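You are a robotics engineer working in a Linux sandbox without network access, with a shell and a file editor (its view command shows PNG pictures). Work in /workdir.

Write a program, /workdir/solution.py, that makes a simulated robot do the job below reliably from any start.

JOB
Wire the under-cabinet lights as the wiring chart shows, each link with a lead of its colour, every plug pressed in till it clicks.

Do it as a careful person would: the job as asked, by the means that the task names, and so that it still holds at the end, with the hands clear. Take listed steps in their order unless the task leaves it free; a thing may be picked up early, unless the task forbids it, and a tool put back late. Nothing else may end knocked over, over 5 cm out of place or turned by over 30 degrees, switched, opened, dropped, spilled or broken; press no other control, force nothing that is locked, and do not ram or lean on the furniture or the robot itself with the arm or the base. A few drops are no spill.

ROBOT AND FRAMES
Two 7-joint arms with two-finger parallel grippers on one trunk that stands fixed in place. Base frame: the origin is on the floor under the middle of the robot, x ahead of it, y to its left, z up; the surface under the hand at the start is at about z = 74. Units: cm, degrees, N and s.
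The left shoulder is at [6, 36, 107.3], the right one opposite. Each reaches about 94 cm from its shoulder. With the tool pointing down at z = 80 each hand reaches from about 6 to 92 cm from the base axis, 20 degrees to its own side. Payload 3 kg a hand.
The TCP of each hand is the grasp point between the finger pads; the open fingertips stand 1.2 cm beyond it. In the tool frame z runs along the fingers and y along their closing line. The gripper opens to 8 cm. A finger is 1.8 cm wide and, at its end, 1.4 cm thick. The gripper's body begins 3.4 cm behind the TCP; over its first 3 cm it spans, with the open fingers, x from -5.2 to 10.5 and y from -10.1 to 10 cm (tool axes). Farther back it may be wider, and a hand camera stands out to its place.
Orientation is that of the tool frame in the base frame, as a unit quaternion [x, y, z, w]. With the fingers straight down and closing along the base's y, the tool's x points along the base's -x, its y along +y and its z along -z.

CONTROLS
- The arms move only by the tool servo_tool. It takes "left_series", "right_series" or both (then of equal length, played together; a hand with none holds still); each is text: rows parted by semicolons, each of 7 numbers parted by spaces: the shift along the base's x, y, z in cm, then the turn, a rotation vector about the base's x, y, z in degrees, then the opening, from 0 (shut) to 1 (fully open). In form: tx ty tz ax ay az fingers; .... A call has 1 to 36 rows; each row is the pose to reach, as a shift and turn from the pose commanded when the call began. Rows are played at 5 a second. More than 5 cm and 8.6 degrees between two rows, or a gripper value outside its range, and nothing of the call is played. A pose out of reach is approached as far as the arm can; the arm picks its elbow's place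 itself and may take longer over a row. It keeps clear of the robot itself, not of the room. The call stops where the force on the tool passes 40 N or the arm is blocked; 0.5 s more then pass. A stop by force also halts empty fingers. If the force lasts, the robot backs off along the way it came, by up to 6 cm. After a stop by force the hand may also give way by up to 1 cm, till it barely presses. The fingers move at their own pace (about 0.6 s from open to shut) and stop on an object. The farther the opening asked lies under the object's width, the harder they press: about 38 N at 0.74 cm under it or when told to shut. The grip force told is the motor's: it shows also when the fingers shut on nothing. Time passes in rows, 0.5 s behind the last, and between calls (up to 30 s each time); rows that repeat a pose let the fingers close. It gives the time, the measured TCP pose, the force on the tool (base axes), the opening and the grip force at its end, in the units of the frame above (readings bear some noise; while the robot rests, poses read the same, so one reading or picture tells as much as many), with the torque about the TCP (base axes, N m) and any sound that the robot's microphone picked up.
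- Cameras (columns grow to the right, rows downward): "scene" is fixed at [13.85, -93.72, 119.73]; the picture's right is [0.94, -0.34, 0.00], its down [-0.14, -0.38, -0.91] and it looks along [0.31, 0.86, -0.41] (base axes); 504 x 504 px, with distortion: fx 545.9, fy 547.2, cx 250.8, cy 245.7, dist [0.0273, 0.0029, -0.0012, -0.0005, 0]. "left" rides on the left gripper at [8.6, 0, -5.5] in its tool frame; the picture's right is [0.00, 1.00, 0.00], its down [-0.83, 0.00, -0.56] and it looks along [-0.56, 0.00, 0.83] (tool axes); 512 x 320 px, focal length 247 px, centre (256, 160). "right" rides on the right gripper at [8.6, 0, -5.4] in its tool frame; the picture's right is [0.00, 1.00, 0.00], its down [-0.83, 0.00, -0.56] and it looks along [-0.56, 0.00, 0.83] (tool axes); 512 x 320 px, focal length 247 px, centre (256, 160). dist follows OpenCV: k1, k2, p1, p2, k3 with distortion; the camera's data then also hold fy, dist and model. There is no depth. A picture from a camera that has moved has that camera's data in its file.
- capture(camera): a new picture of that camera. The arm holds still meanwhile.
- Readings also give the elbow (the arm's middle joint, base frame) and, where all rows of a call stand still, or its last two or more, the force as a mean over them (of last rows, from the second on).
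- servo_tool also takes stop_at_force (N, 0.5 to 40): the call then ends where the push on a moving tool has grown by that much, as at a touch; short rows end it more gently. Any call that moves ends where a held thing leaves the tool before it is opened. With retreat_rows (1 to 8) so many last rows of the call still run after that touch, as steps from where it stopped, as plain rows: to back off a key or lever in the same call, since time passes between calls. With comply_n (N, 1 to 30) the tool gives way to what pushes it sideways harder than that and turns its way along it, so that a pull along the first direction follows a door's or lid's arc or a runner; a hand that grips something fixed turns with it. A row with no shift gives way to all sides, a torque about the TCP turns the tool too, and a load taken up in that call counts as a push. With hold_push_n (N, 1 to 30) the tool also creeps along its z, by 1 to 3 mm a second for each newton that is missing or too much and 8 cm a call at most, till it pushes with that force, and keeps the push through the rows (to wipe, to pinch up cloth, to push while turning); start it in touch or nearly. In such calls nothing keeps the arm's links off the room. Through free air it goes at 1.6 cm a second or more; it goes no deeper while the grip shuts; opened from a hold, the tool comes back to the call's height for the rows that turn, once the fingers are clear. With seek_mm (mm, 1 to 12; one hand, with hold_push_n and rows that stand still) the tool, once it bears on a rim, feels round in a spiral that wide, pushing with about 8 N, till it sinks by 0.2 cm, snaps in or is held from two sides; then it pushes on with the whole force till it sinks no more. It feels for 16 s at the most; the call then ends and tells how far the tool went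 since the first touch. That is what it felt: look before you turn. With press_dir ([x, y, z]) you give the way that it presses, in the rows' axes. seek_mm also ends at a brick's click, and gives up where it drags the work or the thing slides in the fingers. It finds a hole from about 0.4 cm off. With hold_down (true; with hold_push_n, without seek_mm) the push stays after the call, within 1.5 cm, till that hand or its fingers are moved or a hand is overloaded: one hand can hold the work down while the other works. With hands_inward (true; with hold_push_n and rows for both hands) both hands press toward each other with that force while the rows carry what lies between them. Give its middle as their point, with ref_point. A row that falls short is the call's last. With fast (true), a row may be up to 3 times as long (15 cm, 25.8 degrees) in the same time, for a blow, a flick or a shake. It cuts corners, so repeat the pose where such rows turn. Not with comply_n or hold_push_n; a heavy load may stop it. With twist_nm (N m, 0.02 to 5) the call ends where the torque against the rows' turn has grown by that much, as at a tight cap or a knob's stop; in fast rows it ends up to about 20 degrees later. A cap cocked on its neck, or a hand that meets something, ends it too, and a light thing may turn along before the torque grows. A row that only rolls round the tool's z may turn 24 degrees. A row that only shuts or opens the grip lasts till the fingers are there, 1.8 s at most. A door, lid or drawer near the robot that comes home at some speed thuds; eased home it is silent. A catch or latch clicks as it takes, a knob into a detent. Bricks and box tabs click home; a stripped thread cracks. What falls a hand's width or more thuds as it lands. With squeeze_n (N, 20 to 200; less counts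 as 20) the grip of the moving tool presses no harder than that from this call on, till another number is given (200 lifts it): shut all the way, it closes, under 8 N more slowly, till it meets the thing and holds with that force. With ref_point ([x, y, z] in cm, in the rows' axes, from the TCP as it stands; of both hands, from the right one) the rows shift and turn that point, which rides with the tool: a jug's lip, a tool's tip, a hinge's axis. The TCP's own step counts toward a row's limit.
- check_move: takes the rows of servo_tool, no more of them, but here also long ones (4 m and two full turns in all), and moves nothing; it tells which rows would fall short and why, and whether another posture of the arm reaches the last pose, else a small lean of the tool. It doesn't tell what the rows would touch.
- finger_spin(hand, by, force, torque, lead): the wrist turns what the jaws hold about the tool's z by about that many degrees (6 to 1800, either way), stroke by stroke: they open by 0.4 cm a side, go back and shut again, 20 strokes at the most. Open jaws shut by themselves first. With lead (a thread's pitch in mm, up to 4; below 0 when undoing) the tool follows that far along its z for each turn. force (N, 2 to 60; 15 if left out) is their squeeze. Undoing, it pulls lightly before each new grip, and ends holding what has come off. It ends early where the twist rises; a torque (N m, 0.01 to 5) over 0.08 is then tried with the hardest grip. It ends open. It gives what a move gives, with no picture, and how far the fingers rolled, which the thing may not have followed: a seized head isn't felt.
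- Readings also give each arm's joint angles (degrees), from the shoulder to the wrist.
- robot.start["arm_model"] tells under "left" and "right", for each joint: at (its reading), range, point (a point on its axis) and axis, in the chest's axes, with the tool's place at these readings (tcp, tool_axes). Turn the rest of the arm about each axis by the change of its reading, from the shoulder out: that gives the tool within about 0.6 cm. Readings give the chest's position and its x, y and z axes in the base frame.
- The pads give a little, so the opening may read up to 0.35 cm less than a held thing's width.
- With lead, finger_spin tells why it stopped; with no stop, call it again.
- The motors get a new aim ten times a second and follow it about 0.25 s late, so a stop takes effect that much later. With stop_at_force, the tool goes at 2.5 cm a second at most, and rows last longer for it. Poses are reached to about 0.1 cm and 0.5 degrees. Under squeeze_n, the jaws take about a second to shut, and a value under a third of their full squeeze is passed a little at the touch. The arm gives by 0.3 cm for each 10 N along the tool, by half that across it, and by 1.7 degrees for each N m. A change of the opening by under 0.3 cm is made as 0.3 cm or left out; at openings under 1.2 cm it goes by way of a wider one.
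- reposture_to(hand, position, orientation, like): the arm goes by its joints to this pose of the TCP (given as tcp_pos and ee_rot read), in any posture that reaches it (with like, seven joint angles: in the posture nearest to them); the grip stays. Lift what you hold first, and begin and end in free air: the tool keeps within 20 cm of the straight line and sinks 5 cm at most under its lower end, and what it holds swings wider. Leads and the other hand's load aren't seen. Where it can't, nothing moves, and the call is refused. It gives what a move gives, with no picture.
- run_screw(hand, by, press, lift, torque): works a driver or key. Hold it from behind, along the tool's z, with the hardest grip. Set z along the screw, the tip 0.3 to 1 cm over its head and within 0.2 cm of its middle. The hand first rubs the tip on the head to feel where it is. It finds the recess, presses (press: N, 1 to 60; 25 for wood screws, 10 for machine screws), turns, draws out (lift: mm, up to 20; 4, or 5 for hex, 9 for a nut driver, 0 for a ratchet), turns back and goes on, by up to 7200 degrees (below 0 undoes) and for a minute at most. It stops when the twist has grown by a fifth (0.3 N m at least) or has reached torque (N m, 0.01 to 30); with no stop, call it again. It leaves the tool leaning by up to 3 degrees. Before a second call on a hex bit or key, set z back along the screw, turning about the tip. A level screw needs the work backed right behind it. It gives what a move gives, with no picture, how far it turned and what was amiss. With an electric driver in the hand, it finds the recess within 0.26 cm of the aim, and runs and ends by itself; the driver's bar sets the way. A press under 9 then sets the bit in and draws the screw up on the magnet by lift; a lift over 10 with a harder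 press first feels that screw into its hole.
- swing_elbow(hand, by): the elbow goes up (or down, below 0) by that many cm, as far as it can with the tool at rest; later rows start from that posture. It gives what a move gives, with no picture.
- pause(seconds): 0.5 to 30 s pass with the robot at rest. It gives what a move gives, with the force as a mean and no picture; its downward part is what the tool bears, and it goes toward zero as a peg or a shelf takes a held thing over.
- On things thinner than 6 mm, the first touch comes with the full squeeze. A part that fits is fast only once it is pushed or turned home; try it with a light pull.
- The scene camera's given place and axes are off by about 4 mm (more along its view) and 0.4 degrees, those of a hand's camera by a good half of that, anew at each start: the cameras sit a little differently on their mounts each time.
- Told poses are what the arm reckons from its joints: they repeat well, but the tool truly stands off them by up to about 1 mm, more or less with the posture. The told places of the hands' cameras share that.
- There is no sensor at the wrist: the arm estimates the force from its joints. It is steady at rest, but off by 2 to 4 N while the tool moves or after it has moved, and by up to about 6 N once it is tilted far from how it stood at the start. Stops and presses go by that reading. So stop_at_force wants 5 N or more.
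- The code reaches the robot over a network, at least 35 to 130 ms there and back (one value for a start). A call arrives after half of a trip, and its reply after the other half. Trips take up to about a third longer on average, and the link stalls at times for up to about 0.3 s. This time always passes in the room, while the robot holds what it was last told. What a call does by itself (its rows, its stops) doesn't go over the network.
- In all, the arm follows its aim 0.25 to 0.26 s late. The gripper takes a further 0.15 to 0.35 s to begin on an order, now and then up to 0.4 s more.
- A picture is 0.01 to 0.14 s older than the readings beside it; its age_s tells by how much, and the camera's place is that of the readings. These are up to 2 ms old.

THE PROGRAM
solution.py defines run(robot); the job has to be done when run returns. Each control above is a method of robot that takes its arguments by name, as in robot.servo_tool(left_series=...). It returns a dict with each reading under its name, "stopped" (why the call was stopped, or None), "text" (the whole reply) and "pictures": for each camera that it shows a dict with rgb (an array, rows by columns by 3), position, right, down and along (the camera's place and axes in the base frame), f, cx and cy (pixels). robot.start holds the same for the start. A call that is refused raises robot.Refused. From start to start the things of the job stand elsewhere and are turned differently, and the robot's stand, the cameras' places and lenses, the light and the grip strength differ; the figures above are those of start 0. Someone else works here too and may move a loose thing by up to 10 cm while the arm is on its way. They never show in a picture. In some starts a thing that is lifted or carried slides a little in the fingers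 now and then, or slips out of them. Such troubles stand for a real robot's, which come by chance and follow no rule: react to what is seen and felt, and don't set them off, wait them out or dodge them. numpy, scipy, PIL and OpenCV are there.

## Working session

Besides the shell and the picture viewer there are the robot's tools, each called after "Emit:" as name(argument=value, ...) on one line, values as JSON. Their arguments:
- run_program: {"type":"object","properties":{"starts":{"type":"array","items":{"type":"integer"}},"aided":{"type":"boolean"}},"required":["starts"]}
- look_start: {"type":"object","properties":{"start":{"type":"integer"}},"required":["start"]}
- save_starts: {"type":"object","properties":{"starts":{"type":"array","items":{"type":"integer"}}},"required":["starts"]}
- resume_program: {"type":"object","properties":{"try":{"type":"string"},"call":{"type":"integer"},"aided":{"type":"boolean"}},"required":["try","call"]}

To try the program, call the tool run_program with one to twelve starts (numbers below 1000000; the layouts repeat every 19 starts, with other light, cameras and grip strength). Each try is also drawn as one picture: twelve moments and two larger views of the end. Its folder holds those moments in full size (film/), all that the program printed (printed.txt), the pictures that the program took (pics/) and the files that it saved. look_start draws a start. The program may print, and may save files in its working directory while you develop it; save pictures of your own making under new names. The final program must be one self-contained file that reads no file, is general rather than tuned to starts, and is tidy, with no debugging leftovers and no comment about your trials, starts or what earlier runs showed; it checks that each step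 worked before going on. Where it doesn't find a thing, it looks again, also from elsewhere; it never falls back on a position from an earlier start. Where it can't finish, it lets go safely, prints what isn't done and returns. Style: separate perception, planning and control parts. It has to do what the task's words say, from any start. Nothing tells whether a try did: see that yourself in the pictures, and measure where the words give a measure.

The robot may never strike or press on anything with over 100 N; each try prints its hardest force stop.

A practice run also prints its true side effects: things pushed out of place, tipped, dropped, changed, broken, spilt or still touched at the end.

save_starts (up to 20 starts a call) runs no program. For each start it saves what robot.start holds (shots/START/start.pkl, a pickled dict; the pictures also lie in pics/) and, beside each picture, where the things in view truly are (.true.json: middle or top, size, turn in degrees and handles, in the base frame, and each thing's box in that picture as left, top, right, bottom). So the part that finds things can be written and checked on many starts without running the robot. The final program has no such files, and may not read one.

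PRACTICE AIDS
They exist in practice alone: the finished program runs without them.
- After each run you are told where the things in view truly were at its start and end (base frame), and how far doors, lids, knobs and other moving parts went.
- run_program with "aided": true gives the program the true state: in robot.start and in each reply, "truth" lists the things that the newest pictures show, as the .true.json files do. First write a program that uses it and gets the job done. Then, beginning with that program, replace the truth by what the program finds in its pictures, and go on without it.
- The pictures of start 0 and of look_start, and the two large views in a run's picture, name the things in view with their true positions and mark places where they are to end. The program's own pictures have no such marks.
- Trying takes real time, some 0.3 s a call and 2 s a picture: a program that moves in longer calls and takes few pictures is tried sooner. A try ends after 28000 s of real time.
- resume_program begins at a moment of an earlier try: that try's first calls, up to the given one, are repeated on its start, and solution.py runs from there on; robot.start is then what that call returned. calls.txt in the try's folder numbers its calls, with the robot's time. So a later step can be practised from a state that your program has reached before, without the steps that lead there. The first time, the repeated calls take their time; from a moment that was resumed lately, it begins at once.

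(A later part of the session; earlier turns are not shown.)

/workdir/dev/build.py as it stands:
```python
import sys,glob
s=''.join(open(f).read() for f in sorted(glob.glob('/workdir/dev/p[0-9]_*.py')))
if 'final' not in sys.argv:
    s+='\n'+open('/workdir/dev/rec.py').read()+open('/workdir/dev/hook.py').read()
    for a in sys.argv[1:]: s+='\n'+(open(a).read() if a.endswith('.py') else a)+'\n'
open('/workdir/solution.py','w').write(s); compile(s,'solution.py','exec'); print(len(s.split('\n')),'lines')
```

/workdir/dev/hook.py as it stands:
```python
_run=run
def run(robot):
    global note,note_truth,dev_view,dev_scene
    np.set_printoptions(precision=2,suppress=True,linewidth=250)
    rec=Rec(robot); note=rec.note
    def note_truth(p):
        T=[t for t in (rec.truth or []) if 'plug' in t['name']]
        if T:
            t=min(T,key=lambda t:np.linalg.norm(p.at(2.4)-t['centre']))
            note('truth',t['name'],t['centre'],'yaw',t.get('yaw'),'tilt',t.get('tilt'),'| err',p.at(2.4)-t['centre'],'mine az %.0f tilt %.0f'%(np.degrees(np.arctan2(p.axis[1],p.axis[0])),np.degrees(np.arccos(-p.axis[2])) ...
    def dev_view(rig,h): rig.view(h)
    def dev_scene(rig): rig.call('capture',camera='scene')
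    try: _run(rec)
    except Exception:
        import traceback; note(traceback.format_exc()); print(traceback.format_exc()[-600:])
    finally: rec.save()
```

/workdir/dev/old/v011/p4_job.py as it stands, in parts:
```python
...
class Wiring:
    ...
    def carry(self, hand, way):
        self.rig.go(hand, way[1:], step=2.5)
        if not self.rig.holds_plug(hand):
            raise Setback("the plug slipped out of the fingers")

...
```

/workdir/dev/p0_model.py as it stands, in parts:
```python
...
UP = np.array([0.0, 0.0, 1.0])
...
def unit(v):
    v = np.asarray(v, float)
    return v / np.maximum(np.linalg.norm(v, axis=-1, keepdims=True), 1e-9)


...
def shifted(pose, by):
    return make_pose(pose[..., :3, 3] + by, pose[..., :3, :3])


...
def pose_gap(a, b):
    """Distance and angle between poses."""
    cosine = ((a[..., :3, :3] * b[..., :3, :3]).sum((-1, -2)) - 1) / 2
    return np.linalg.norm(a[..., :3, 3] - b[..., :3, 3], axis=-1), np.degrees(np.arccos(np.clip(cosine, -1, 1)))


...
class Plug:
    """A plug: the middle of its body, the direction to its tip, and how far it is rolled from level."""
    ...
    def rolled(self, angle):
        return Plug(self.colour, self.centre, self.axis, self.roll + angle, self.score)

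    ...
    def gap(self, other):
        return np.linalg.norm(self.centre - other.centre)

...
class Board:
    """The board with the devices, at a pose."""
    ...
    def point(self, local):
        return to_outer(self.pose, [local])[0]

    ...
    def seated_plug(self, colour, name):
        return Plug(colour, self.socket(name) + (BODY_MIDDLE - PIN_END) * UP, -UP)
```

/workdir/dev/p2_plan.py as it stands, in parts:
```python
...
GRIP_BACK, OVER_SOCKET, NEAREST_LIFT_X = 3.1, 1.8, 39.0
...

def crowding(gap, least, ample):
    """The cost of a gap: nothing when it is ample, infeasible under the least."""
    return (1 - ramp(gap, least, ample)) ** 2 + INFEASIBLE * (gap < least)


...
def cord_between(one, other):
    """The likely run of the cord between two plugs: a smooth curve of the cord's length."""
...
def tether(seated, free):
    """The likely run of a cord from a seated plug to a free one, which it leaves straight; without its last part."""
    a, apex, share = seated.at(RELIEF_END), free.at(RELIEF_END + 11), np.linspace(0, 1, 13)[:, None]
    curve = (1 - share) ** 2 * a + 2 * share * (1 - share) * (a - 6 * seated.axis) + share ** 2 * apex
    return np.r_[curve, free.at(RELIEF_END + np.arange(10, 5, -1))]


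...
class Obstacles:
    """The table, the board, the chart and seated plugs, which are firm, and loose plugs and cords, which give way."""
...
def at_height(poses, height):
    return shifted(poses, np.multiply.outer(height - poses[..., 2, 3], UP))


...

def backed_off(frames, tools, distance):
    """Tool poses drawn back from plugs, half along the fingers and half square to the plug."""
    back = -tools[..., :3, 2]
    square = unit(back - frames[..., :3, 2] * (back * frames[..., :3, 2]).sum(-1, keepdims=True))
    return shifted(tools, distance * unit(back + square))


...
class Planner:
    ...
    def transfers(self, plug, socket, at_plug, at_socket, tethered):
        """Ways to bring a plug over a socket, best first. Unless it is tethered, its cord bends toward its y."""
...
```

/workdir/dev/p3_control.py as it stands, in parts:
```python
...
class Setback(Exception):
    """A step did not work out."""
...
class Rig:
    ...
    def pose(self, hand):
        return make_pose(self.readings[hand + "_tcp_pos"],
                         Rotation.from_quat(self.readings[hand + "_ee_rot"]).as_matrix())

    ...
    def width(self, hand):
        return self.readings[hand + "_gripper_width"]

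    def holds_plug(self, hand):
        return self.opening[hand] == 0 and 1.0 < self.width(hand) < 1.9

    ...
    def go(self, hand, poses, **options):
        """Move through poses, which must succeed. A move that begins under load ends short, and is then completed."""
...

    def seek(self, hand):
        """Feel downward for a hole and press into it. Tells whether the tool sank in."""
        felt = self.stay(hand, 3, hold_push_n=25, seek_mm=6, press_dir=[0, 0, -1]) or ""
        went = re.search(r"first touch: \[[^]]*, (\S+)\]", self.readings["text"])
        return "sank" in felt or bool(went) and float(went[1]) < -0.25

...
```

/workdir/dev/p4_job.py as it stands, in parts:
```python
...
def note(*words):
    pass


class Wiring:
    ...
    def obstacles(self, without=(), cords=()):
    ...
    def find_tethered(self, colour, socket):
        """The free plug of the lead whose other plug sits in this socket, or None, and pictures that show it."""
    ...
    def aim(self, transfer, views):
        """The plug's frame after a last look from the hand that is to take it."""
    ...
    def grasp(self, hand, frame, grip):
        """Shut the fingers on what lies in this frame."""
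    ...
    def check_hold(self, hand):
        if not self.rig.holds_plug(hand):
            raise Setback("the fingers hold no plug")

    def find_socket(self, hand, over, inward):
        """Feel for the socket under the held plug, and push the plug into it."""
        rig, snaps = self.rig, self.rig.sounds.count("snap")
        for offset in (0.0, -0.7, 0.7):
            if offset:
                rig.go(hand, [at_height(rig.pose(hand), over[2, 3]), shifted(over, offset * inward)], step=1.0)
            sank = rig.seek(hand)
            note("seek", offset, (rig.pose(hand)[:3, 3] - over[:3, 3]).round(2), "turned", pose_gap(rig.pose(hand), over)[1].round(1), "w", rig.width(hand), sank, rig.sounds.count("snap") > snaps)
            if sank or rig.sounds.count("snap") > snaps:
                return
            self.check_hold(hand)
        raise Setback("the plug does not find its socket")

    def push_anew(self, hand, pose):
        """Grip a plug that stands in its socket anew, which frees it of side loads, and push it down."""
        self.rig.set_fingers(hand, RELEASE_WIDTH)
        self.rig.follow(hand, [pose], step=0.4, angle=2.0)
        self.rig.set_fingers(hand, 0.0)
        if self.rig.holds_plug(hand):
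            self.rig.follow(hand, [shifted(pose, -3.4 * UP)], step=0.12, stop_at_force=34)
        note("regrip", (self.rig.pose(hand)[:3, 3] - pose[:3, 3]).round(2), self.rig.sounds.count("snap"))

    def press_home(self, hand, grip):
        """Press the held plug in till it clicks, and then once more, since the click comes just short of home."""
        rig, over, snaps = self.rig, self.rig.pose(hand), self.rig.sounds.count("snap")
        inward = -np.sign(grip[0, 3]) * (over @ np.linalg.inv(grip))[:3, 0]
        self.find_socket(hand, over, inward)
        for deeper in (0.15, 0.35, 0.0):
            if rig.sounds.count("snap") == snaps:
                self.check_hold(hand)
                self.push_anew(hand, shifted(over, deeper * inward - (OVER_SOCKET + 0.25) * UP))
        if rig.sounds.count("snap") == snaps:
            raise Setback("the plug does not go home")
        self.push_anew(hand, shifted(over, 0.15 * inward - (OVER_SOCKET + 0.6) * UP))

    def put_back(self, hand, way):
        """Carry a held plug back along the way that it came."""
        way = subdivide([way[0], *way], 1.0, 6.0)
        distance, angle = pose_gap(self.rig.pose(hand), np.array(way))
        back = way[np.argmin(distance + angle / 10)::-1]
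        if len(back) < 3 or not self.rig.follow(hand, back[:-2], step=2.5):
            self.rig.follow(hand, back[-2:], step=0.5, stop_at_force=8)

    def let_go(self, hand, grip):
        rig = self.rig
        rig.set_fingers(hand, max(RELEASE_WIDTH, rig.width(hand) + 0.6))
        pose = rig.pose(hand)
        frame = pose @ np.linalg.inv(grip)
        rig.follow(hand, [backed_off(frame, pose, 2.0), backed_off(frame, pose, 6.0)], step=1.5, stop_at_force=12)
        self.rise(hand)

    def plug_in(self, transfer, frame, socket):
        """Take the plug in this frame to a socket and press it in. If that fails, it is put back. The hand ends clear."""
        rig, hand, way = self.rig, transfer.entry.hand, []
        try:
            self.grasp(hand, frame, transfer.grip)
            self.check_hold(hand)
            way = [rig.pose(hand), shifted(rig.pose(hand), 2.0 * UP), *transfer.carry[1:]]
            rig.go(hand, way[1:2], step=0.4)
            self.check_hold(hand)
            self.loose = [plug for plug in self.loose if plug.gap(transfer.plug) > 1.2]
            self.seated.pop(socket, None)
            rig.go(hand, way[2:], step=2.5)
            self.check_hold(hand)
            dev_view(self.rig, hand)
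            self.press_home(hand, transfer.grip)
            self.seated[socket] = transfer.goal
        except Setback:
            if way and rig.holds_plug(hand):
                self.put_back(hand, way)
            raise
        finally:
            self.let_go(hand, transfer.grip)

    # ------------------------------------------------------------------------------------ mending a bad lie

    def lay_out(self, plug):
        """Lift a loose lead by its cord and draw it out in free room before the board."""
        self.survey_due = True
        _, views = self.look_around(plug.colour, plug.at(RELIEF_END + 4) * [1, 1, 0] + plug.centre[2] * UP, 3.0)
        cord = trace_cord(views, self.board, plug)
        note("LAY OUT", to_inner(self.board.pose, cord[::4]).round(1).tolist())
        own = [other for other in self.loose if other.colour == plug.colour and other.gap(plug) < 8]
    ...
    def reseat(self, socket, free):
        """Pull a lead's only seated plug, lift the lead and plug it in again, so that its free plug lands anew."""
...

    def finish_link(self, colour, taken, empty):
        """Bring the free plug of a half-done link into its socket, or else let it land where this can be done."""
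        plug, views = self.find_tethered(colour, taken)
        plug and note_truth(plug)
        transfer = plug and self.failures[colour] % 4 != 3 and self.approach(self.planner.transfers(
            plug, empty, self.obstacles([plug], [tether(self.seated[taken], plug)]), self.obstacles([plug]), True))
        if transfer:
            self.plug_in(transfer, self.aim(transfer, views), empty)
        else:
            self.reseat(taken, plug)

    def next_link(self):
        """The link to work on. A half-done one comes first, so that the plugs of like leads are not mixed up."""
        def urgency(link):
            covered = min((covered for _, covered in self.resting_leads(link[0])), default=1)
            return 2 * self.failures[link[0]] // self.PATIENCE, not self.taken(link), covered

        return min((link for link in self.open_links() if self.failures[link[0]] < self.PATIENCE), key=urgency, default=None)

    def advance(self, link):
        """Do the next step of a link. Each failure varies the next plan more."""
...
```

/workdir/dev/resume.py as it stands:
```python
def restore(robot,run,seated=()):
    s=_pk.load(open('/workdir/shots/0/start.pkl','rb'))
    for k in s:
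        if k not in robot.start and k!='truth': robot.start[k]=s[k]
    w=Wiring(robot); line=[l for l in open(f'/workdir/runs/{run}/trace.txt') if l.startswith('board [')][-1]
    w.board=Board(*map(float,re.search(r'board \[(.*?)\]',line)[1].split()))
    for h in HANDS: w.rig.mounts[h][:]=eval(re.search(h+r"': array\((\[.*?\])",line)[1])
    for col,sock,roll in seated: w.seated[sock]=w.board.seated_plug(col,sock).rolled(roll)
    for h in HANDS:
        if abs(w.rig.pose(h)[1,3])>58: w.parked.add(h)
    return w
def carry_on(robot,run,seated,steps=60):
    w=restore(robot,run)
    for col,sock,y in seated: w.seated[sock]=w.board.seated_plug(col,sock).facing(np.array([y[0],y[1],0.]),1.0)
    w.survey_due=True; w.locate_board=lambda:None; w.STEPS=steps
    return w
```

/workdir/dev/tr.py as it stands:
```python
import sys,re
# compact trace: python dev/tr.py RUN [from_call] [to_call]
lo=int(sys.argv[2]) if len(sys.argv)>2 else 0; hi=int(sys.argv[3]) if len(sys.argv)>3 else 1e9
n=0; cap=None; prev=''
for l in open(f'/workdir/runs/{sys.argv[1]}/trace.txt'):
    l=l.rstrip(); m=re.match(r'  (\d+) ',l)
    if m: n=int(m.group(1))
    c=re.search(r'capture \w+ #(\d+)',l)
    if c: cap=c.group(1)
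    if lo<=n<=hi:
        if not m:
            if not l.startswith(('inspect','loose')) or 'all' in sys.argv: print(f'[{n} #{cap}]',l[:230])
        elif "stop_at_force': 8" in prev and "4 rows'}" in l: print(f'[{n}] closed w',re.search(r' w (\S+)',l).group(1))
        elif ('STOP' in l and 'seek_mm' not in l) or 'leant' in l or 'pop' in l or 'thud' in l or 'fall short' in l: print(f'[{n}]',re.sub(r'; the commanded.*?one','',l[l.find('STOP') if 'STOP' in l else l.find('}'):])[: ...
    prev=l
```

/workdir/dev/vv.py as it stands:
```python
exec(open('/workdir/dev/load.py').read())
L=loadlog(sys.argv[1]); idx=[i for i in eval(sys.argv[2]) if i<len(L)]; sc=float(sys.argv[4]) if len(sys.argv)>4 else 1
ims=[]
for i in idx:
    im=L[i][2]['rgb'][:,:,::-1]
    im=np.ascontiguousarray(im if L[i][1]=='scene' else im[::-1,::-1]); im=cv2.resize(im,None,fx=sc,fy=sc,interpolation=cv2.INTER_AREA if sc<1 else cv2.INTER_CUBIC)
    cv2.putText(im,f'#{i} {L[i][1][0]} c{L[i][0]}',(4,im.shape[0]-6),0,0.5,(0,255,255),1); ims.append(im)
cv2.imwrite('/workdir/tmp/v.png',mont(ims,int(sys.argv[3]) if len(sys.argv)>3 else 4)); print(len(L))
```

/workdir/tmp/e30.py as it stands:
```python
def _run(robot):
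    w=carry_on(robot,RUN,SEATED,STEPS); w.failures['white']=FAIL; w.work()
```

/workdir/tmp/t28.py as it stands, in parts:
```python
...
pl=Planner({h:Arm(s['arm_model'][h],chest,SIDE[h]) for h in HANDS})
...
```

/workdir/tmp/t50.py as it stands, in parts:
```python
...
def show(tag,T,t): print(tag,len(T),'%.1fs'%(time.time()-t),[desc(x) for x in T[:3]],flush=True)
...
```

```bash
cd /workdir && python dev/tr.py 032_start104 | grep -v "near \[" | grep -vE "closed w|hover|heard: pop|STOP stopped" | cut -c1-200; python - <<'E'
import re
caps=[]
for l in open('/workdir/runs/032_start104/trace.txt'):
    c=re.search(r'capture \w+ #(\d+)',l)
    if c: cap=int(c[1])
    if l.startswith('truth'): caps+= [cap-2,cap]
open('/workdir/tmp/a.txt','w').write(str(caps))
E
python dev/vv.py 032_start104 "$(cat tmp/a.txt)" 4 0.7
```

```text
[0 #None] ===== ('white', 'hub 1', 'sink IN') 3
[11 #3] free [([-1.3, -2.8, 0.9], [0.36, -0.92, 0.12], 5, 0.99), ([-0.3, 4.7, 8.9], [0.2, -0.0, -0.98], -53, 0.53)]
[11 #3] truth white barrel plug [48.7, 3.1, 74.9] yaw 23.0 tilt 96 | err [ 0.01  0.14 -0.07] mine az -68 tilt 97
[11 #3] RESEAT [-0.87 -0.5   0.  ]
[15 #3] transfer left 3.29 slant 34 offset 0.93 droll 180 grasp z [ 0.28 -0.48 -0.83] end z [ 0.19 -0.53 -0.83] 56 goal y [-0.94 -0.34  0.  ]
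[23 #4] seek 0.0 [-0.01  0.12 -2.77] turned 1.3 w 1.22 True True
[27 #4] regrip [ 0.04  0.02 -0.03] 1
[47 #10] ===== ('white', 'hub 1', 'sink IN') 4
[58 #14] free [([-1.9, 2.2, 0.9], [-0.02, -1.0, -0.07], 0, 0.99), ([9.9, -7.1, 6.8], [-0.92, -0.12, 0.36], -15, 0.71), ([-0.3, 4.6, 9.2], [0.22, -0.0, -0.98], 38, 0.51)]
[69 #18] free [([-1.9, 2.1, 0.9], [-0.01, -1.0, -0.09], 0, 0.99), ([1.7, 5.0, 10.7], [0.16, -0.18, -0.97], -162, 0.71), ([4.9, 1.6, 9.6], [0.97, -0.04, -0.23], 1, 0.64), ([1.4, -5.0, 11.0], [0.07, -0.
[69 #18] truth white barrel plug [48.2, 8.2, 74.8] yaw -1.0 tilt 84 | err [-0.06 -0.07  0.06] mine az -91 tilt 85
[69 #18] RESEAT [-0.94 -0.34  0.  ]
[73 #18] transfer right 3.04 slant 34 offset 0.55 droll 120 grasp z [ 0.55 -0.1  -0.83] end z [ 0.55 -0.1  -0.83] 60 goal y [-0.94 -0.34  0.  ]
[81 #19] seek 0.0 [ 0.01 -0.01 -2.7 ] turned 1.1 w 1.65 True True
[85 #19] regrip [ 0.05 -0.   -0.02] 2
[105 #25] ===== ('white', 'hub 1', 'sink IN') 5
[116 #29] free [([-1.1, 1.6, 0.8], [0.14, -0.99, -0.05], 8, 0.99), ([4.0, -7.2, 10.2], [-0.85, -0.04, 0.53], -4, 0.57), ([0.5, 5.2, 9.2], [0.25, 0.04, -0.97], 62, 0.51)]
[116 #29] truth white barrel plug [48.9, 7.5, 74.8] yaw 8.0 tilt 87 | err [-0.03  0.14 -0.05] mine az -82 tilt 87
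[116 #29] RESEAT [-0.94 -0.34  0.  ]
[119 #29] transfer right 3.29 slant 42 offset 0.93 droll 90 grasp z [ 0.67  0.06 -0.74] end z [ 0.43 -0.51 -0.74] 41 goal y [-0.64  0.77  0.  ]
[127 #30] seek 0.0 [-0.03  0.18 -2.77] turned 3.7 w 1.22 True True
[131 #30] regrip [ 0.06  0.08 -0.04] 3
[151 #36] ===== ('white', 'hub 1', 'sink IN') 6
[162 #40] free [([-5.6, -2.9, 0.8], [-0.07, -0.99, -0.11], -3, 0.99), ([-3.4, 3.2, 2.2], [-0.76, -0.32, -0.56], 23, 0.55), ([1.9, 2.0, 10.2], [-0.76, 0.14, 0.63], -11, 0.5)]
[162 #40] truth white barrel plug [44.4, 2.9, 74.9] yaw -3.0 tilt 81 | err [ 0.05  0.19 -0.1 ] mine az -94 tilt 84
[162 #40] RESEAT [-0.77 -0.64  0.  ]
[166 #40] transfer left 5.81 slant 28 offset 0.93 droll 180 grasp z [ 0.3  -0.36 -0.88] end z [-0.44 -0.16 -0.88] 29 goal y [-0.34  0.94  0.  ]
[174 #41] seek 0.0 [-0.03 -0.04 -2.68] turned 1.5 w 1.22 True True
[178 #41] regrip [ 0.07  0.   -0.03] 4
[198 #47] ===== ('white', 'hub 1', 'sink IN') 7
[209 #51] free [([-7.1, 1.7, 1.0], [0.01, 1.0, 0.09], 68, 0.99)]
[209 #51] truth white barrel plug [43.0, 7.6, 75.0] yaw -3.0 tilt 95 | err [-0.08 -0.13 -0.  ] mine az 89 tilt 95
[209 #51] RESEAT [-0.94 -0.34  0.  ]
[213 #51] transfer right 2.81 slant 50 offset 0.55 droll 120 grasp z [ 0.75 -0.13 -0.64] end z [ 0.49 -0.59 -0.64] 49 goal y [-0.94  0.34  0.  ]
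[221 #52] seek 0.0 [-0.07  0.07 -2.75] turned 1.8 w 1.67 True True
[225 #52] regrip [0.04 0.01 0.01] 5
[245 #58] ===== ('white', 'hub 1', 'sink IN') 8
[256 #62] free [([-2.1, 0.3, 0.7], [0.74, 0.67, 0.02], 4, 0.92), ([-5.3, -2.8, 0.7], [-0.71, -0.68, 0.21], 36, 0.61), ([2.1, 1.7, 9.6], [-0.62, -0.11, 0.77], -9, 0.55), ([-0.9, -2.2, 8.5], [-0.72, -0.
[256 #62] truth white barrel plug [47.9, 6.2, 74.6] yaw -98.0 tilt 90 | err [-0.06 -0.05  0.12] mine az 42 tilt 91
[256 #62] RESEAT [-0.94  0.34  0.  ]
[260 #62] transfer left 3.06 slant 34 offset 0.93 droll 180 grasp z [-0.32 -0.46 -0.83] end z [ 0.56  0.   -0.83] 20 goal y [-0. -1.  0.]
[268 #63] seek 0.0 [-0.21 -0.05 -2.77] turned 2.0 w 1.22 True True
[272 #63] regrip [ 0.05 -0.05 -0.02] 6
[292 #69] ===== ('white', 'hub 1', 'sink IN') 9
[303 #73] free [([-6.0, 0.2, 1.0], [-0.11, 0.99, -0.06], 47, 0.99), ([0.6, -6.2, 8.2], [-0.57, 0.03, 0.82], 114, 0.76), ([12.1, 0.4, 3.8], [-0.61, 0.08, 0.79], 89, 0.58)]
[303 #73] truth white barrel plug [44.1, 6.3, 75.0] yaw 8.0 tilt 89 | err [-0.07 -0.25 -0.02] mine az 96 tilt 87
[303 #73] RESEAT [-1.  0.  0.]
[306 #73] transfer left 3.49 slant 34 offset 0.93 droll 90 grasp z [ 0.54 -0.14 -0.83] end z [-0.36 -0.43 -0.83] 22 goal y [0.64 0.77 0.  ]
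[314 #74] seek 0.0 [ 0.08 -0.06 -2.71] turned 1.7 w 1.22 True True
[318 #74] regrip [0.09 0.   0.  ] 7
[338 #80] ===== ('white', 'hub 1', 'sink IN') 10
[349 #84] free [([-6.7, 3.2, 0.8], [-0.37, -0.93, 0.01], -23, 0.99), ([11.2, -7.1, 6.2], [-0.99, -0.14, -0.08], -3, 0.6), ([-3.0, 7.4, 10.3], [-0.26, -0.34, 0.9], -14, 0.57)]
[349 #84] truth white barrel plug [43.3, 9.3, 74.8] yaw -21.0 tilt 90 | err [ 0.   -0.05  0.03] mine az -111 tilt 91
[349 #84] RESEAT [-0.77  0.64  0.  ]
[353 #84] transfer right 3.11 slant 42 offset 0.93 droll 90 grasp z [ 0.61 -0.28 -0.74] end z [ 0.67  0.   -0.74] 35 goal y [-1.  0.  0.]
[361 #85] seek 0.0 [-0.07 -0.06 -2.78] turned 1.6 w 1.22 True True
[365 #85] regrip [ 0.02 -0.05  0.02] 8
[385 #91] ===== ('white', 'hub 1', 'sink IN') 11
[396 #95] free [([-2.1, 2.3, 0.5], [0.87, -0.5, 0.01], -2, 0.94)]
[396 #95] truth white barrel plug [47.9, 8.2, 74.6] yaw -102.0 tilt 90 | err [-0.06  0.05 -0.08] mine az -30 tilt 91
[396 #95] RESEAT [-1.  0.  0.]
[400 #95] transfer left 3.49 slant 34 offset 0.55 droll 120 grasp z [-0.48 -0.28 -0.83] end z [ 0.55 -0.1  -0.83] 22 goal y [ 0.77 -0.64  0.  ]
[409 #96] seek 0.0 [-0.06  0.03 -2.86] turned 1.8 w 1.65 True True
[413 #96] regrip [ 0.08  0.02 -0.09] 9
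97
```

View /workdir/tmp/v.png

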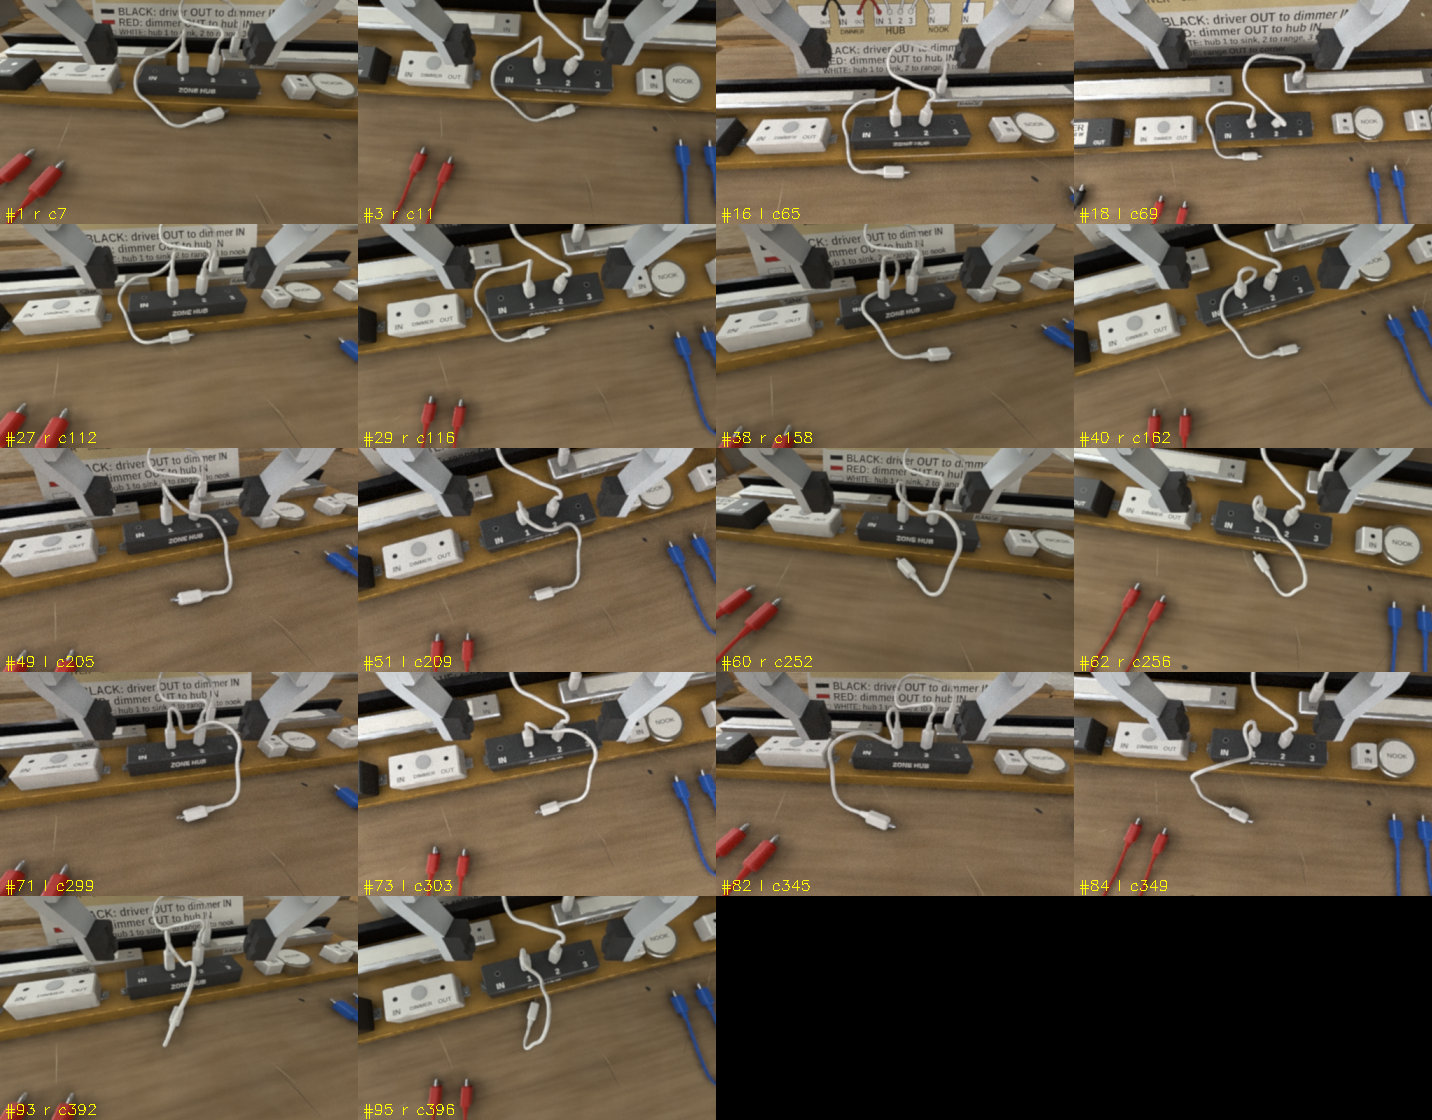

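```bash
cd /workdir && python - <<'E'
j=open('dev/p4_job.py').read()
old=j[j.index("    def find_socket("):j.index("    def push_anew(")]
new='''    def find_socket(self, hand, grip, force):
        """Feel for the socket under the held plug, and push the plug into it with a force."""
        rig, over, snaps = self.rig, self.rig.pose(hand), self.rig.sounds.count("snap")
        for offset in (0.0, -0.7, 0.7):
            if offset:
                rig.go(hand, [at_height(rig.pose(hand), over[2, 3]), toward_plug(over, grip, offset)], step=1.0)
            sank = rig.seek(hand, force)
            note("seek", offset, (rig.pose(hand)[:3, 3] - over[:3, 3]).round(2), "turned", pose_gap(rig.pose(hand), over)[1].round(1), "w", rig.width(hand), sank, rig.sounds.count("snap") > snaps)
            if sank or rig.sounds.count("snap") > snaps:
                return
            self.check_hold(hand)
        raise Setback("the plug does not find its socket")

'''
j=j.replace(old,new)
old=j[j.index("    def press_home("):j.index("    def put_back(")]
new='''    def press_home(self, hand, grip):
        """Press the held plug in till it clicks, and then once more, since the click comes just short of home."""
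        rig, over, snaps = self.rig, self.rig.pose(hand), self.rig.sounds.count("snap")
        self.find_socket(hand, grip, 25)
        for deeper in (0.15, 0.35, 0.0):
            if rig.sounds.count("snap") == snaps:
                self.check_hold(hand)
                self.push_anew(hand, shifted(toward_plug(over, grip, deeper), -(OVER_SOCKET + 0.25) * UP))
        if rig.sounds.count("snap") == snaps:
            raise Setback("the plug does not go home")
        self.push_anew(hand, shifted(toward_plug(over, grip, 0.15), -(OVER_SOCKET + 0.6) * UP))

'''
j=j.replace(old,new)
old=j[j.index("    def plug_in("):j.index("    # ------------------------------------------------------------------------------------ mending")]
new='''    def plug_in(self, transfer, frame, socket=None):
        """Take the plug in this frame to a socket and press it in. If that fails, it is put back. The hand ends clear.

        Where no socket is named, the plug is only stood in the mouth of the one that it comes to.
        """
        rig, hand, way = self.rig, transfer.entry.hand, []
        try:
            self.grasp(hand, frame, transfer.grip)
            self.check_hold(hand)
            way = [rig.pose(hand), shifted(rig.pose(hand), 2.0 * UP), *transfer.carry[1:]]
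            rig.go(hand, way[1:2], step=0.4)
            self.check_hold(hand)
            self.loose = [plug for plug in self.loose if plug.gap(transfer.plug) > 1.2]
            self.seated.pop(socket, None)
            rig.go(hand, way[2:], step=2.5)
            self.check_hold(hand)
            dev_view(self.rig, hand)
            if socket:
                self.press_home(hand, transfer.grip)
                self.seated[socket] = transfer.goal
            else:
                self.find_socket(hand, transfer.grip, 9)
        except Setback:
            if way and rig.holds_plug(hand):
                self.put_back(hand, way)
            raise
        finally:
            self.let_go(hand, transfer.grip)

'''
j=j.replace(old,new)
old=j[j.index("    def finish_link("):j.index("    def next_link(")]
new='''    def finish_link(self, colour, taken, empty):
        """Bring the free plug of a half-done link into its socket, or else to where this can be done."""
        def approach(sockets):
            at_plug, at_socket = self.obstacles([plug], [tether(self.seated[taken], plug)]), self.obstacles([plug])
            return self.approach([transfer for socket in sockets if socket not in self.seated
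                                  for transfer in self.planner.transfers(plug, socket, at_plug, at_socket, True)])

        plug, views = self.find_tethered(colour, taken)
        plug and note_truth(plug)
        if plug and self.failures[colour] % 4 != 3:
            transfer = approach([empty])
            if transfer:
                return self.plug_in(transfer, self.aim(transfer, views), empty)
            transfer = plug.axis[2] > -0.5 and approach(RESTS.get(empty, ()))
            if transfer:
                note("REST")
                return self.plug_in(transfer, self.aim(transfer, views))
        self.reseat(taken, plug)

'''
j=j.replace(old,new)
open('dev/p4_job.py','w').write(j)
c=open('dev/p3_control.py').read()
c=c.replace('''    def seek(self, hand):''','''    def seek(self, hand, force):''').replace("hold_push_n=25","hold_push_n=force")
open('dev/p3_control.py','w').write(c)
p=open('dev/p2_plan.py').read()
p=p.replace('''def backed_off(frames''','''def toward_plug(tool, grip, distance):
    """A tool's pose, moved square to the plug that it grips, so that the plug comes deeper between the fingers."""
    return shifted(tool, -distance * np.sign(grip[0, 3]) * (tool @ np.linalg.inv(grip))[:3, 0])


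def backed_off(frames''')
p=p.replace('''

def crowding(''','''
# Sockets in which a plug bound for the back row may stand, to be gripped anew more steeply than it could be on the table.
RESTS = {"sink IN": ("hub IN", "hub 3"), "range IN": ("hub 3", "hub 1")}


def crowding(''',1)
open('dev/p2_plan.py','w').write(p)
E
grep -n "RESTS" -B8 -A4 dev/p2_plan.py | head -40; grep -n "" runs/032_start104/calls.txt | sed -n '148,156p'; grep -n "=====" -B1 runs/032_start104/trace.txt | cut -c1-120; head -3 runs/032_start104/calls.txt; wc -l runs/032_start104/calls.txt
```

```text
13-# Places (board frame) that a tethered plug from the hub's far side passes on its way to a socket. Coming straight over
14-# the hub, the hand would drive the cord's slack ahead of it and under the plug; from the side, it keeps it behind.
15-DETOURS = {
16-    "sink IN": ((0.9, -4.4, 17.0), (10.9, -3.4, 17.0), (10.9, 6.9, 16.0)),
17-    "range IN": ((0.9, 3.5, 17.0), (10.9, 2.5, 17.0), (10.9, -6.9, 16.0)),
18-}
19-
20-# Sockets in which a plug bound for the back row may stand, to be gripped anew more steeply than it could be on the table.
21:RESTS = {"sink IN": ("hub IN", "hub 3"), "range IN": ("hub 3", "hub 1")}
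22-
23-
24-def crowding(gap, least, ample):
25-    """The cost of a gap: nothing when it is ample, infeasible under the least."""
148:148 361.4 s capture
149:149 363.4 s servo_tool
150:150 363.5 s capture
151:151 365.0 s servo_tool
152:152 373.7 s reposture_to
153:153 373.8 s check_move
154:154 375.2 s servo_tool
155:155 375.3 s capture
156:156 377.3 s servo_tool
1:===== ('white', 'hub 1', 'sink IN') 3
--
69-inspect 6 ['hub 2', 'range IN', 'hub 1']
70:===== ('white', 'hub 1', 'sink IN') 4
--
158-inspect 6 ['hub 2', 'range IN', 'hub 1']
159:===== ('white', 'hub 1', 'sink IN') 5
--
232-inspect 6 ['hub 2', 'range IN', 'hub 1']
233:===== ('white', 'hub 1', 'sink IN') 6
--
308-inspect 6 ['hub 2', 'range IN', 'hub 1']
309:===== ('white', 'hub 1', 'sink IN') 7
--
384-inspect 6 ['hub 2', 'range IN', 'hub 1']
385:===== ('white', 'hub 1', 'sink IN') 8
--
458-inspect 6 ['hub 2', 'range IN', 'hub 1']
459:===== ('white', 'hub 1', 'sink IN') 9
--
532-inspect 6 ['hub 2', 'range IN', 'hub 1']
533:===== ('white', 'hub 1', 'sink IN') 10
--
608-inspect 6 ['hub 2', 'range IN', 'hub 1']
609:===== ('white', 'hub 1', 'sink IN') 11
1 2.1 s reposture_to
2 3.6 s reposture_to
3 3.7 s capture
576 runs/032_start104/calls.txt
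```

```bash
cd /workdir && cat tmp/t50.py dev/load.py; grep -n "^board" runs/028_start104/trace.txt | cut -c1-80
```

```text
exec(open('/workdir/tmp/t28.py').read().split("if __name__")[0])
def desc(x):
    e=x.carry[-1]; ax=(e@np.linalg.inv(x.grip))[:3,2]
    return '%s %.1f s%d lean%d n%d'%(x.entry.hand[0],x.entry.cost,round(np.degrees(np.arctan2(-x.grip[0, 2], x.grip[2, 2]))),round(np.degrees(np.arccos(min(1,-ax[2])))),len(x.carry))
def show(tag,T,t): print(tag,len(T),'%.1fs'%(time.time()-t),[desc(x) for x in T[:3]],flush=True)
for bx,by in ((50,6),(65,1)):
  b=Board(bx,by,74,0)
  seated={n:b.seated_plug('white',n) for n in ('hub 2','range IN','hub 1')}
  cords=[cord_between(seated['hub 2'],seated['range IN'])]
  for c,a,r in (([-2.5,-3.5,1.4],[-0.61, 0.5, -0.61],53),([-2.9,-3.6,1.6],[-.61,.5,-.62],50),([-1.3,-3.3,1.5],[-0.53, 0.63, -0.57], 14),([-0.9, -1.7, 1.6], [-0.26, 0.75, -0.6], 32),
     ([-1.3,-2.8,.65],[.36,-.93,0],0),([-2.2,-3.5,.65],[.38,-.92,0],0),([-3.7,-2.2,.65],[.28,-.96,0],0),([-6.8,1.6,.65],[.47,-.88,0],0),([-8.4,2.7,.65],[.15,-.99,0],0),([-8,0,.65],[-1,0,0],0),([-6,-4,.65],[-.7,.7,0],0),([-6,4,.65],[-.7,-.7,0],0),([-5,4,.65],[0,1,0],0)):
    f=Plug('white',b.point(c),unit(a),r); t=time.time()
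    show((bx,c,a),pl.transfers(f,'sink IN',Obstacles(b,seated.values(),[],cords+[tether(seated['hub 1'],f)]),Obstacles(b,seated.values(),[],cords),True),t)
import sys,glob,pickle,json,numpy as np,cv2,time
np.set_printoptions(precision=2,suppress=True,linewidth=200)
for f in sorted(glob.glob('/workdir/dev/p[0-9]_*.py')): exec(compile(open(f).read(),f,'exec'))
def oldview(e,mounts):
    tag,h,p,st=e
    T=make_pose(st[h+'_tcp_pos'],Rotation.from_quat(st[h+'_ee_rot']).as_matrix())
    return View(p,h,T,st[h+'_gripper_width'],mounts[h])
def mont(ims, cols):
    h=max(i.shape[0] for i in ims); w=max(i.shape[1] for i in ims)
    M=np.zeros(((len(ims)+cols-1)//cols*h,cols*w,3),np.uint8)
    for k,i in enumerate(ims): M[(k//cols)*h:(k//cols)*h+i.shape[0],(k%cols)*w:(k%cols)*w+i.shape[1]]=i
    return M
def draw(v,plugs=(),board=None,txt='',sc=1,base=None):
    im=np.ascontiguousarray((v.rgb if base is None else base)[:,:,::-1]).copy()
    if sc!=1: im=cv2.resize(im,None,fx=sc,fy=sc,interpolation=cv2.INTER_CUBIC)
    P=lambda X: tuple(int(round(c)) for c in (v.project(X)[0]+.5)*sc-.5)
    if board is not None:
        for n in SOCKETS: cv2.circle(im,P(board.socket(n)),1,(0,255,0),-1)
    for p in plugs:
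        cv2.line(im,P(p.at(0)),P(p.at(4.8)),(0,200,0),1); cv2.circle(im,P(p.at(0)),2,(255,0,255),-1)
        cv2.circle(im,P(p.at(1)),1,(0,255,255),-1);cv2.circle(im,P(p.at(3.6)),1,(0,255,255),-1)
    im=np.ascontiguousarray(im[::-1,::-1]); cv2.putText(im,txt,(5,im.shape[0]-8),0,0.5,(0,255,255),1); return im
def loadlog(run):
    L=pickle.load(open(f'/workdir/runs/{run}/log.pkl','rb'))
    for e in L:
        if isinstance(e[2]['rgb'],bytes): e[2]['rgb']=cv2.imdecode(np.frombuffer(e[2]['rgb'],'u1'),1)
    return L
30:board [50.01  5.91 73.99 -0.  ] 28 30 {'left': array([-0.2 ,  0.08, -0.54, -0
```

```bash
cd /workdir && cat > tmp/t54.py <<'E'
exec(open('/workdir/tmp/t50.py').read().split("for bx,by")[0])
pl.variety=0.4
b=Board(50,6,74,0)
seated={n:b.seated_plug('white',n) for n in ('hub 2','range IN','hub 1')}
cords=[cord_between(seated['hub 2'],seated['range IN'])]
for c,a,r in (([-1.9, 2.1, 0.9], [-0.01, -1.0, -0.09], 0),([-5.6, -2.9, 0.8], [-0.07, -0.99, -0.11], -3),([-7.1, 1.7, 1.0], [0.01, 1.0, 0.09], 68),([-2.1, 0.3, 0.7], [0.74, 0.67, 0.02], 4),([-6.0, 0.2, 1.0], [-0.11, 0.99, -0.06], 47),([-6.7, 3.2, 0.8], [-0.37, -0.93, 0.01], -23),([-2.1, 2.3, 0.5], [0.87, -0.5, 0.01], -2),([-8,0,.65],[-1,0,0],0),([-6,-4,.65],[-.7,.7,0],0),([-3.5,4,.65],[0,1,0],0)):
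    f=Plug('white',b.point(c),unit(a),r)
    for s in ('sink IN',)+RESTS['sink IN']:
        t=time.time()
        show((c,a,s),pl.transfers(f,s,Obstacles(b,seated.values(),[],cords+[tether(seated['hub 1'],f)]),Obstacles(b,seated.values(),[],cords),True),t)
for s in RESTS['sink IN']:
  for r in (0,30,60):
    f=b.seated_plug('white',s).rolled(r); f.centre=f.centre+.4*UP; t=time.time()
    show((s,r),pl.transfers(f,'sink IN',Obstacles(b,seated.values(),[],cords+[tether(seated['hub 1'],f)]),Obstacles(b,seated.values(),[],cords),True),t)
E
python tmp/t54.py
```

```text
([-1.9, 2.1, 0.9], [-0.01, -1.0, -0.09], 'sink IN') 0 0.1s []
([-1.9, 2.1, 0.9], [-0.01, -1.0, -0.09], 'hub IN') 0 0.1s []
([-1.9, 2.1, 0.9], [-0.01, -1.0, -0.09], 'hub 3') 0 0.1s []
([-5.6, -2.9, 0.8], [-0.07, -0.99, -0.11], 'sink IN') 0 0.1s []
([-5.6, -2.9, 0.8], [-0.07, -0.99, -0.11], 'hub IN') 0 0.1s []
([-5.6, -2.9, 0.8], [-0.07, -0.99, -0.11], 'hub 3') 0 0.1s []
([-7.1, 1.7, 1.0], [0.01, 1.0, 0.09], 'sink IN') 0 0.7s []
([-7.1, 1.7, 1.0], [0.01, 1.0, 0.09], 'hub IN') 3 1.0s ['r 6.9 s-72 lean0 n9', 'r 7.0 s-72 lean0 n9', 'r 7.2 s-72 lean0 n9']
([-7.1, 1.7, 1.0], [0.01, 1.0, 0.09], 'hub 3') 5 1.8s ['l 6.2 s-72 lean0 n9', 'l 6.4 s-72 lean0 n9', 'l 6.4 s-72 lean0 n9']
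([-2.1, 0.3, 0.7], [0.74, 0.67, 0.02], 'sink IN') 0 0.1s []
([-2.1, 0.3, 0.7], [0.74, 0.67, 0.02], 'hub IN') 0 0.1s []
([-2.1, 0.3, 0.7], [0.74, 0.67, 0.02], 'hub 3') 0 0.1s []
([-6.0, 0.2, 1.0], [-0.11, 0.99, -0.06], 'sink IN') 0 0.5s []
([-6.0, 0.2, 1.0], [-0.11, 0.99, -0.06], 'hub IN') 0 0.6s []
([-6.0, 0.2, 1.0], [-0.11, 0.99, -0.06], 'hub 3') 0 0.6s []
([-6.7, 3.2, 0.8], [-0.37, -0.93, 0.01], 'sink IN') 0 0.1s []
([-6.7, 3.2, 0.8], [-0.37, -0.93, 0.01], 'hub IN') 0 0.1s []
([-6.7, 3.2, 0.8], [-0.37, -0.93, 0.01], 'hub 3') 0 0.1s []
([-2.1, 2.3, 0.5], [0.87, -0.5, 0.01], 'sink IN') 0 0.3s []
([-2.1, 2.3, 0.5], [0.87, -0.5, 0.01], 'hub IN') 0 0.6s []
([-2.1, 2.3, 0.5], [0.87, -0.5, 0.01], 'hub 3') 1 0.7s ['l 7.1 s-75 lean0 n9']
([-8, 0, 0.65], [-1, 0, 0], 'sink IN') 0 0.2s []
([-8, 0, 0.65], [-1, 0, 0], 'hub IN') 8 0.5s ['r 5.7 s65 lean8 n9', 'r 5.9 s65 lean8 n9', 'r 6.0 s65 lean8 n9']
([-8, 0, 0.65], [-1, 0, 0], 'hub 3') 7 0.6s ['r 5.7 s65 lean8 n9', 'l 5.7 s65 lean8 n9', 'l 5.8 s65 lean8 n9']
([-6, -4, 0.65], [-0.7, 0.7, 0], 'sink IN') 0 0.1s []
([-6, -4, 0.65], [-0.7, 0.7, 0], 'hub IN') 0 0.1s []
([-6, -4, 0.65], [-0.7, 0.7, 0], 'hub 3') 0 0.1s []
([-3.5, 4, 0.65], [0, 1, 0], 'sink IN') 0 0.1s []
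([-3.5, 4, 0.65], [0, 1, 0], 'hub IN') 0 0.1s []
([-3.5, 4, 0.65], [0, 1, 0], 'hub 3') 0 0.1s []
('hub IN', 0) 50 3.0s ['l 2.0 s34 lean0 n9', 'r 2.0 s34 lean0 n9', 'r 2.2 s34 lean0 n9']
('hub IN', 30) 51 2.8s ['r 1.8 s34 lean0 n9', 'r 1.9 s34 lean0 n9', 'r 2.2 s34 lean0 n9']
('hub IN', 60) 50 2.6s ['r 1.9 s34 lean0 n9', 'r 2.4 s34 lean0 n9', 'r 2.5 s34 lean0 n9']
('hub 3', 0) 73 3.1s ['r 2.0 s34 lean0 n12', 'r 2.1 s34 lean0 n12', 'r 2.4 s34 lean0 n12']
('hub 3', 30) 72 2.8s ['r 2.3 s34 lean0 n12', 'l 2.3 s34 lean0 n12', 'r 2.4 s34 lean0 n12']
('hub 3', 60) 68 2.9s ['r 2.2 s34 lean0 n12', 'l 2.3 s34 lean0 n12', 'l 2.4 s34 lean0 n12']
```

```bash
cd /workdir && sed -n '352,360p' runs/032_start104/calls.txt; python dev/build.py dev/resume.py tmp/e30.py "RUN='028_start104';SEATED=[('white','hub 2',(-.77,-.64)),('white','range IN',(0,1)),('white','hub 1',(-.34,.94))];STEPS=7;FAIL=4;Wiring.PATIENCE=30"
```

```text
352 764.2 s servo_tool
353 764.3 s capture
354 766.3 s servo_tool
355 766.4 s capture
356 768.5 s servo_tool
357 768.6 s capture
358 770.4 s servo_tool
359 776.5 s reposture_to
360 776.6 s check_move
1773 lines
```

Emit:
resume_program(try="032_start104", call=357, aided=true)

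```text
start 104: the program ran to its end; ended at 1191 s after 191 calls; force stops 0; side effects: none; picture: runs/033_start104/film.png
truly, at the start (base frame, cm): black link lead middle [34.9, 44.7, 74.3]; black barrel plug middle [43.6, 44.1, 74.6], turned -109.0 degrees; black barrel plug middle [42.1, 39.8, 74.6], turned -109.0 degrees; red link lead middle [30.9, 25.2, 74.3]; red barrel plug middle [39.6, 25.1, 74.6], turned -105.0 degrees; red barrel plug middle [38.4, 20.8, 74.6], turned -105.0 degrees; white link lead middle [37.7, 11.7, 74.3]; white barrel plug middle [45.3, 16.0, 74.6], turned -75.0 degrees; white barrel plug middle [46.4, 11.7, 74.6], turned -75.0 degrees; white link lead middle [32.2, 0.6, 74.3]; white barrel plug middle [39.4, 5.6, 74.6], turned -70.0 degrees; white barrel plug middle [40.9, 1.4, 74.6], turned -70.0 degrees; white link lead middle [26.6, -31.2, 74.3]; white barrel plug middle [32.8, -25.1, 74.6], turned -60.0 degrees; white barrel plug middle [35.1, -28.9, 74.6], turned -60.0 degrees; blue link lead middle [34.5, -17.5, 74.3]
truly, at the end (base frame, cm): black link lead middle [34.9, 44.7, 74.3]; black barrel plug middle [43.6, 44.1, 74.6], turned -109.0 degrees; black barrel plug middle [42.1, 39.8, 74.6], turned -109.0 degrees; red link lead middle [54.9, 15.3, 88.0]; red barrel plug middle [53.9, 11.8, 79.8], turned 90.0 degrees; red barrel plug middle [53.9, 19.7, 79.9], turned 51.0 degrees; white link lead middle [59.0, 4.3, 84.6]; white barrel plug middle [61.9, -1.0, 79.2], turned 92.0 degrees; white barrel plug middle [53.8, 3.3, 79.9], turned 40.0 degrees; white link lead middle [56.9, 12.3, 83.1]; white barrel plug middle [61.9, 13.0, 79.2], turned 81.0 degrees; white barrel plug middle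 [53.9, 7.6, 79.8], turned -160.0 degrees; white link lead middle [52.8, -4.2, 87.0]; white barrel plug middle [53.9, -0.8, 79.8], turned 141.0 degrees; white barrel plug middle [53.9, -9.2, 79.2], turned 101.0 degrees; blue link lead middle [34.8, -15.4, 74.3]
Not done: the black link between driver OUT and dimmer IN.
Not done: the blue link between corner IN and range OUT.
```

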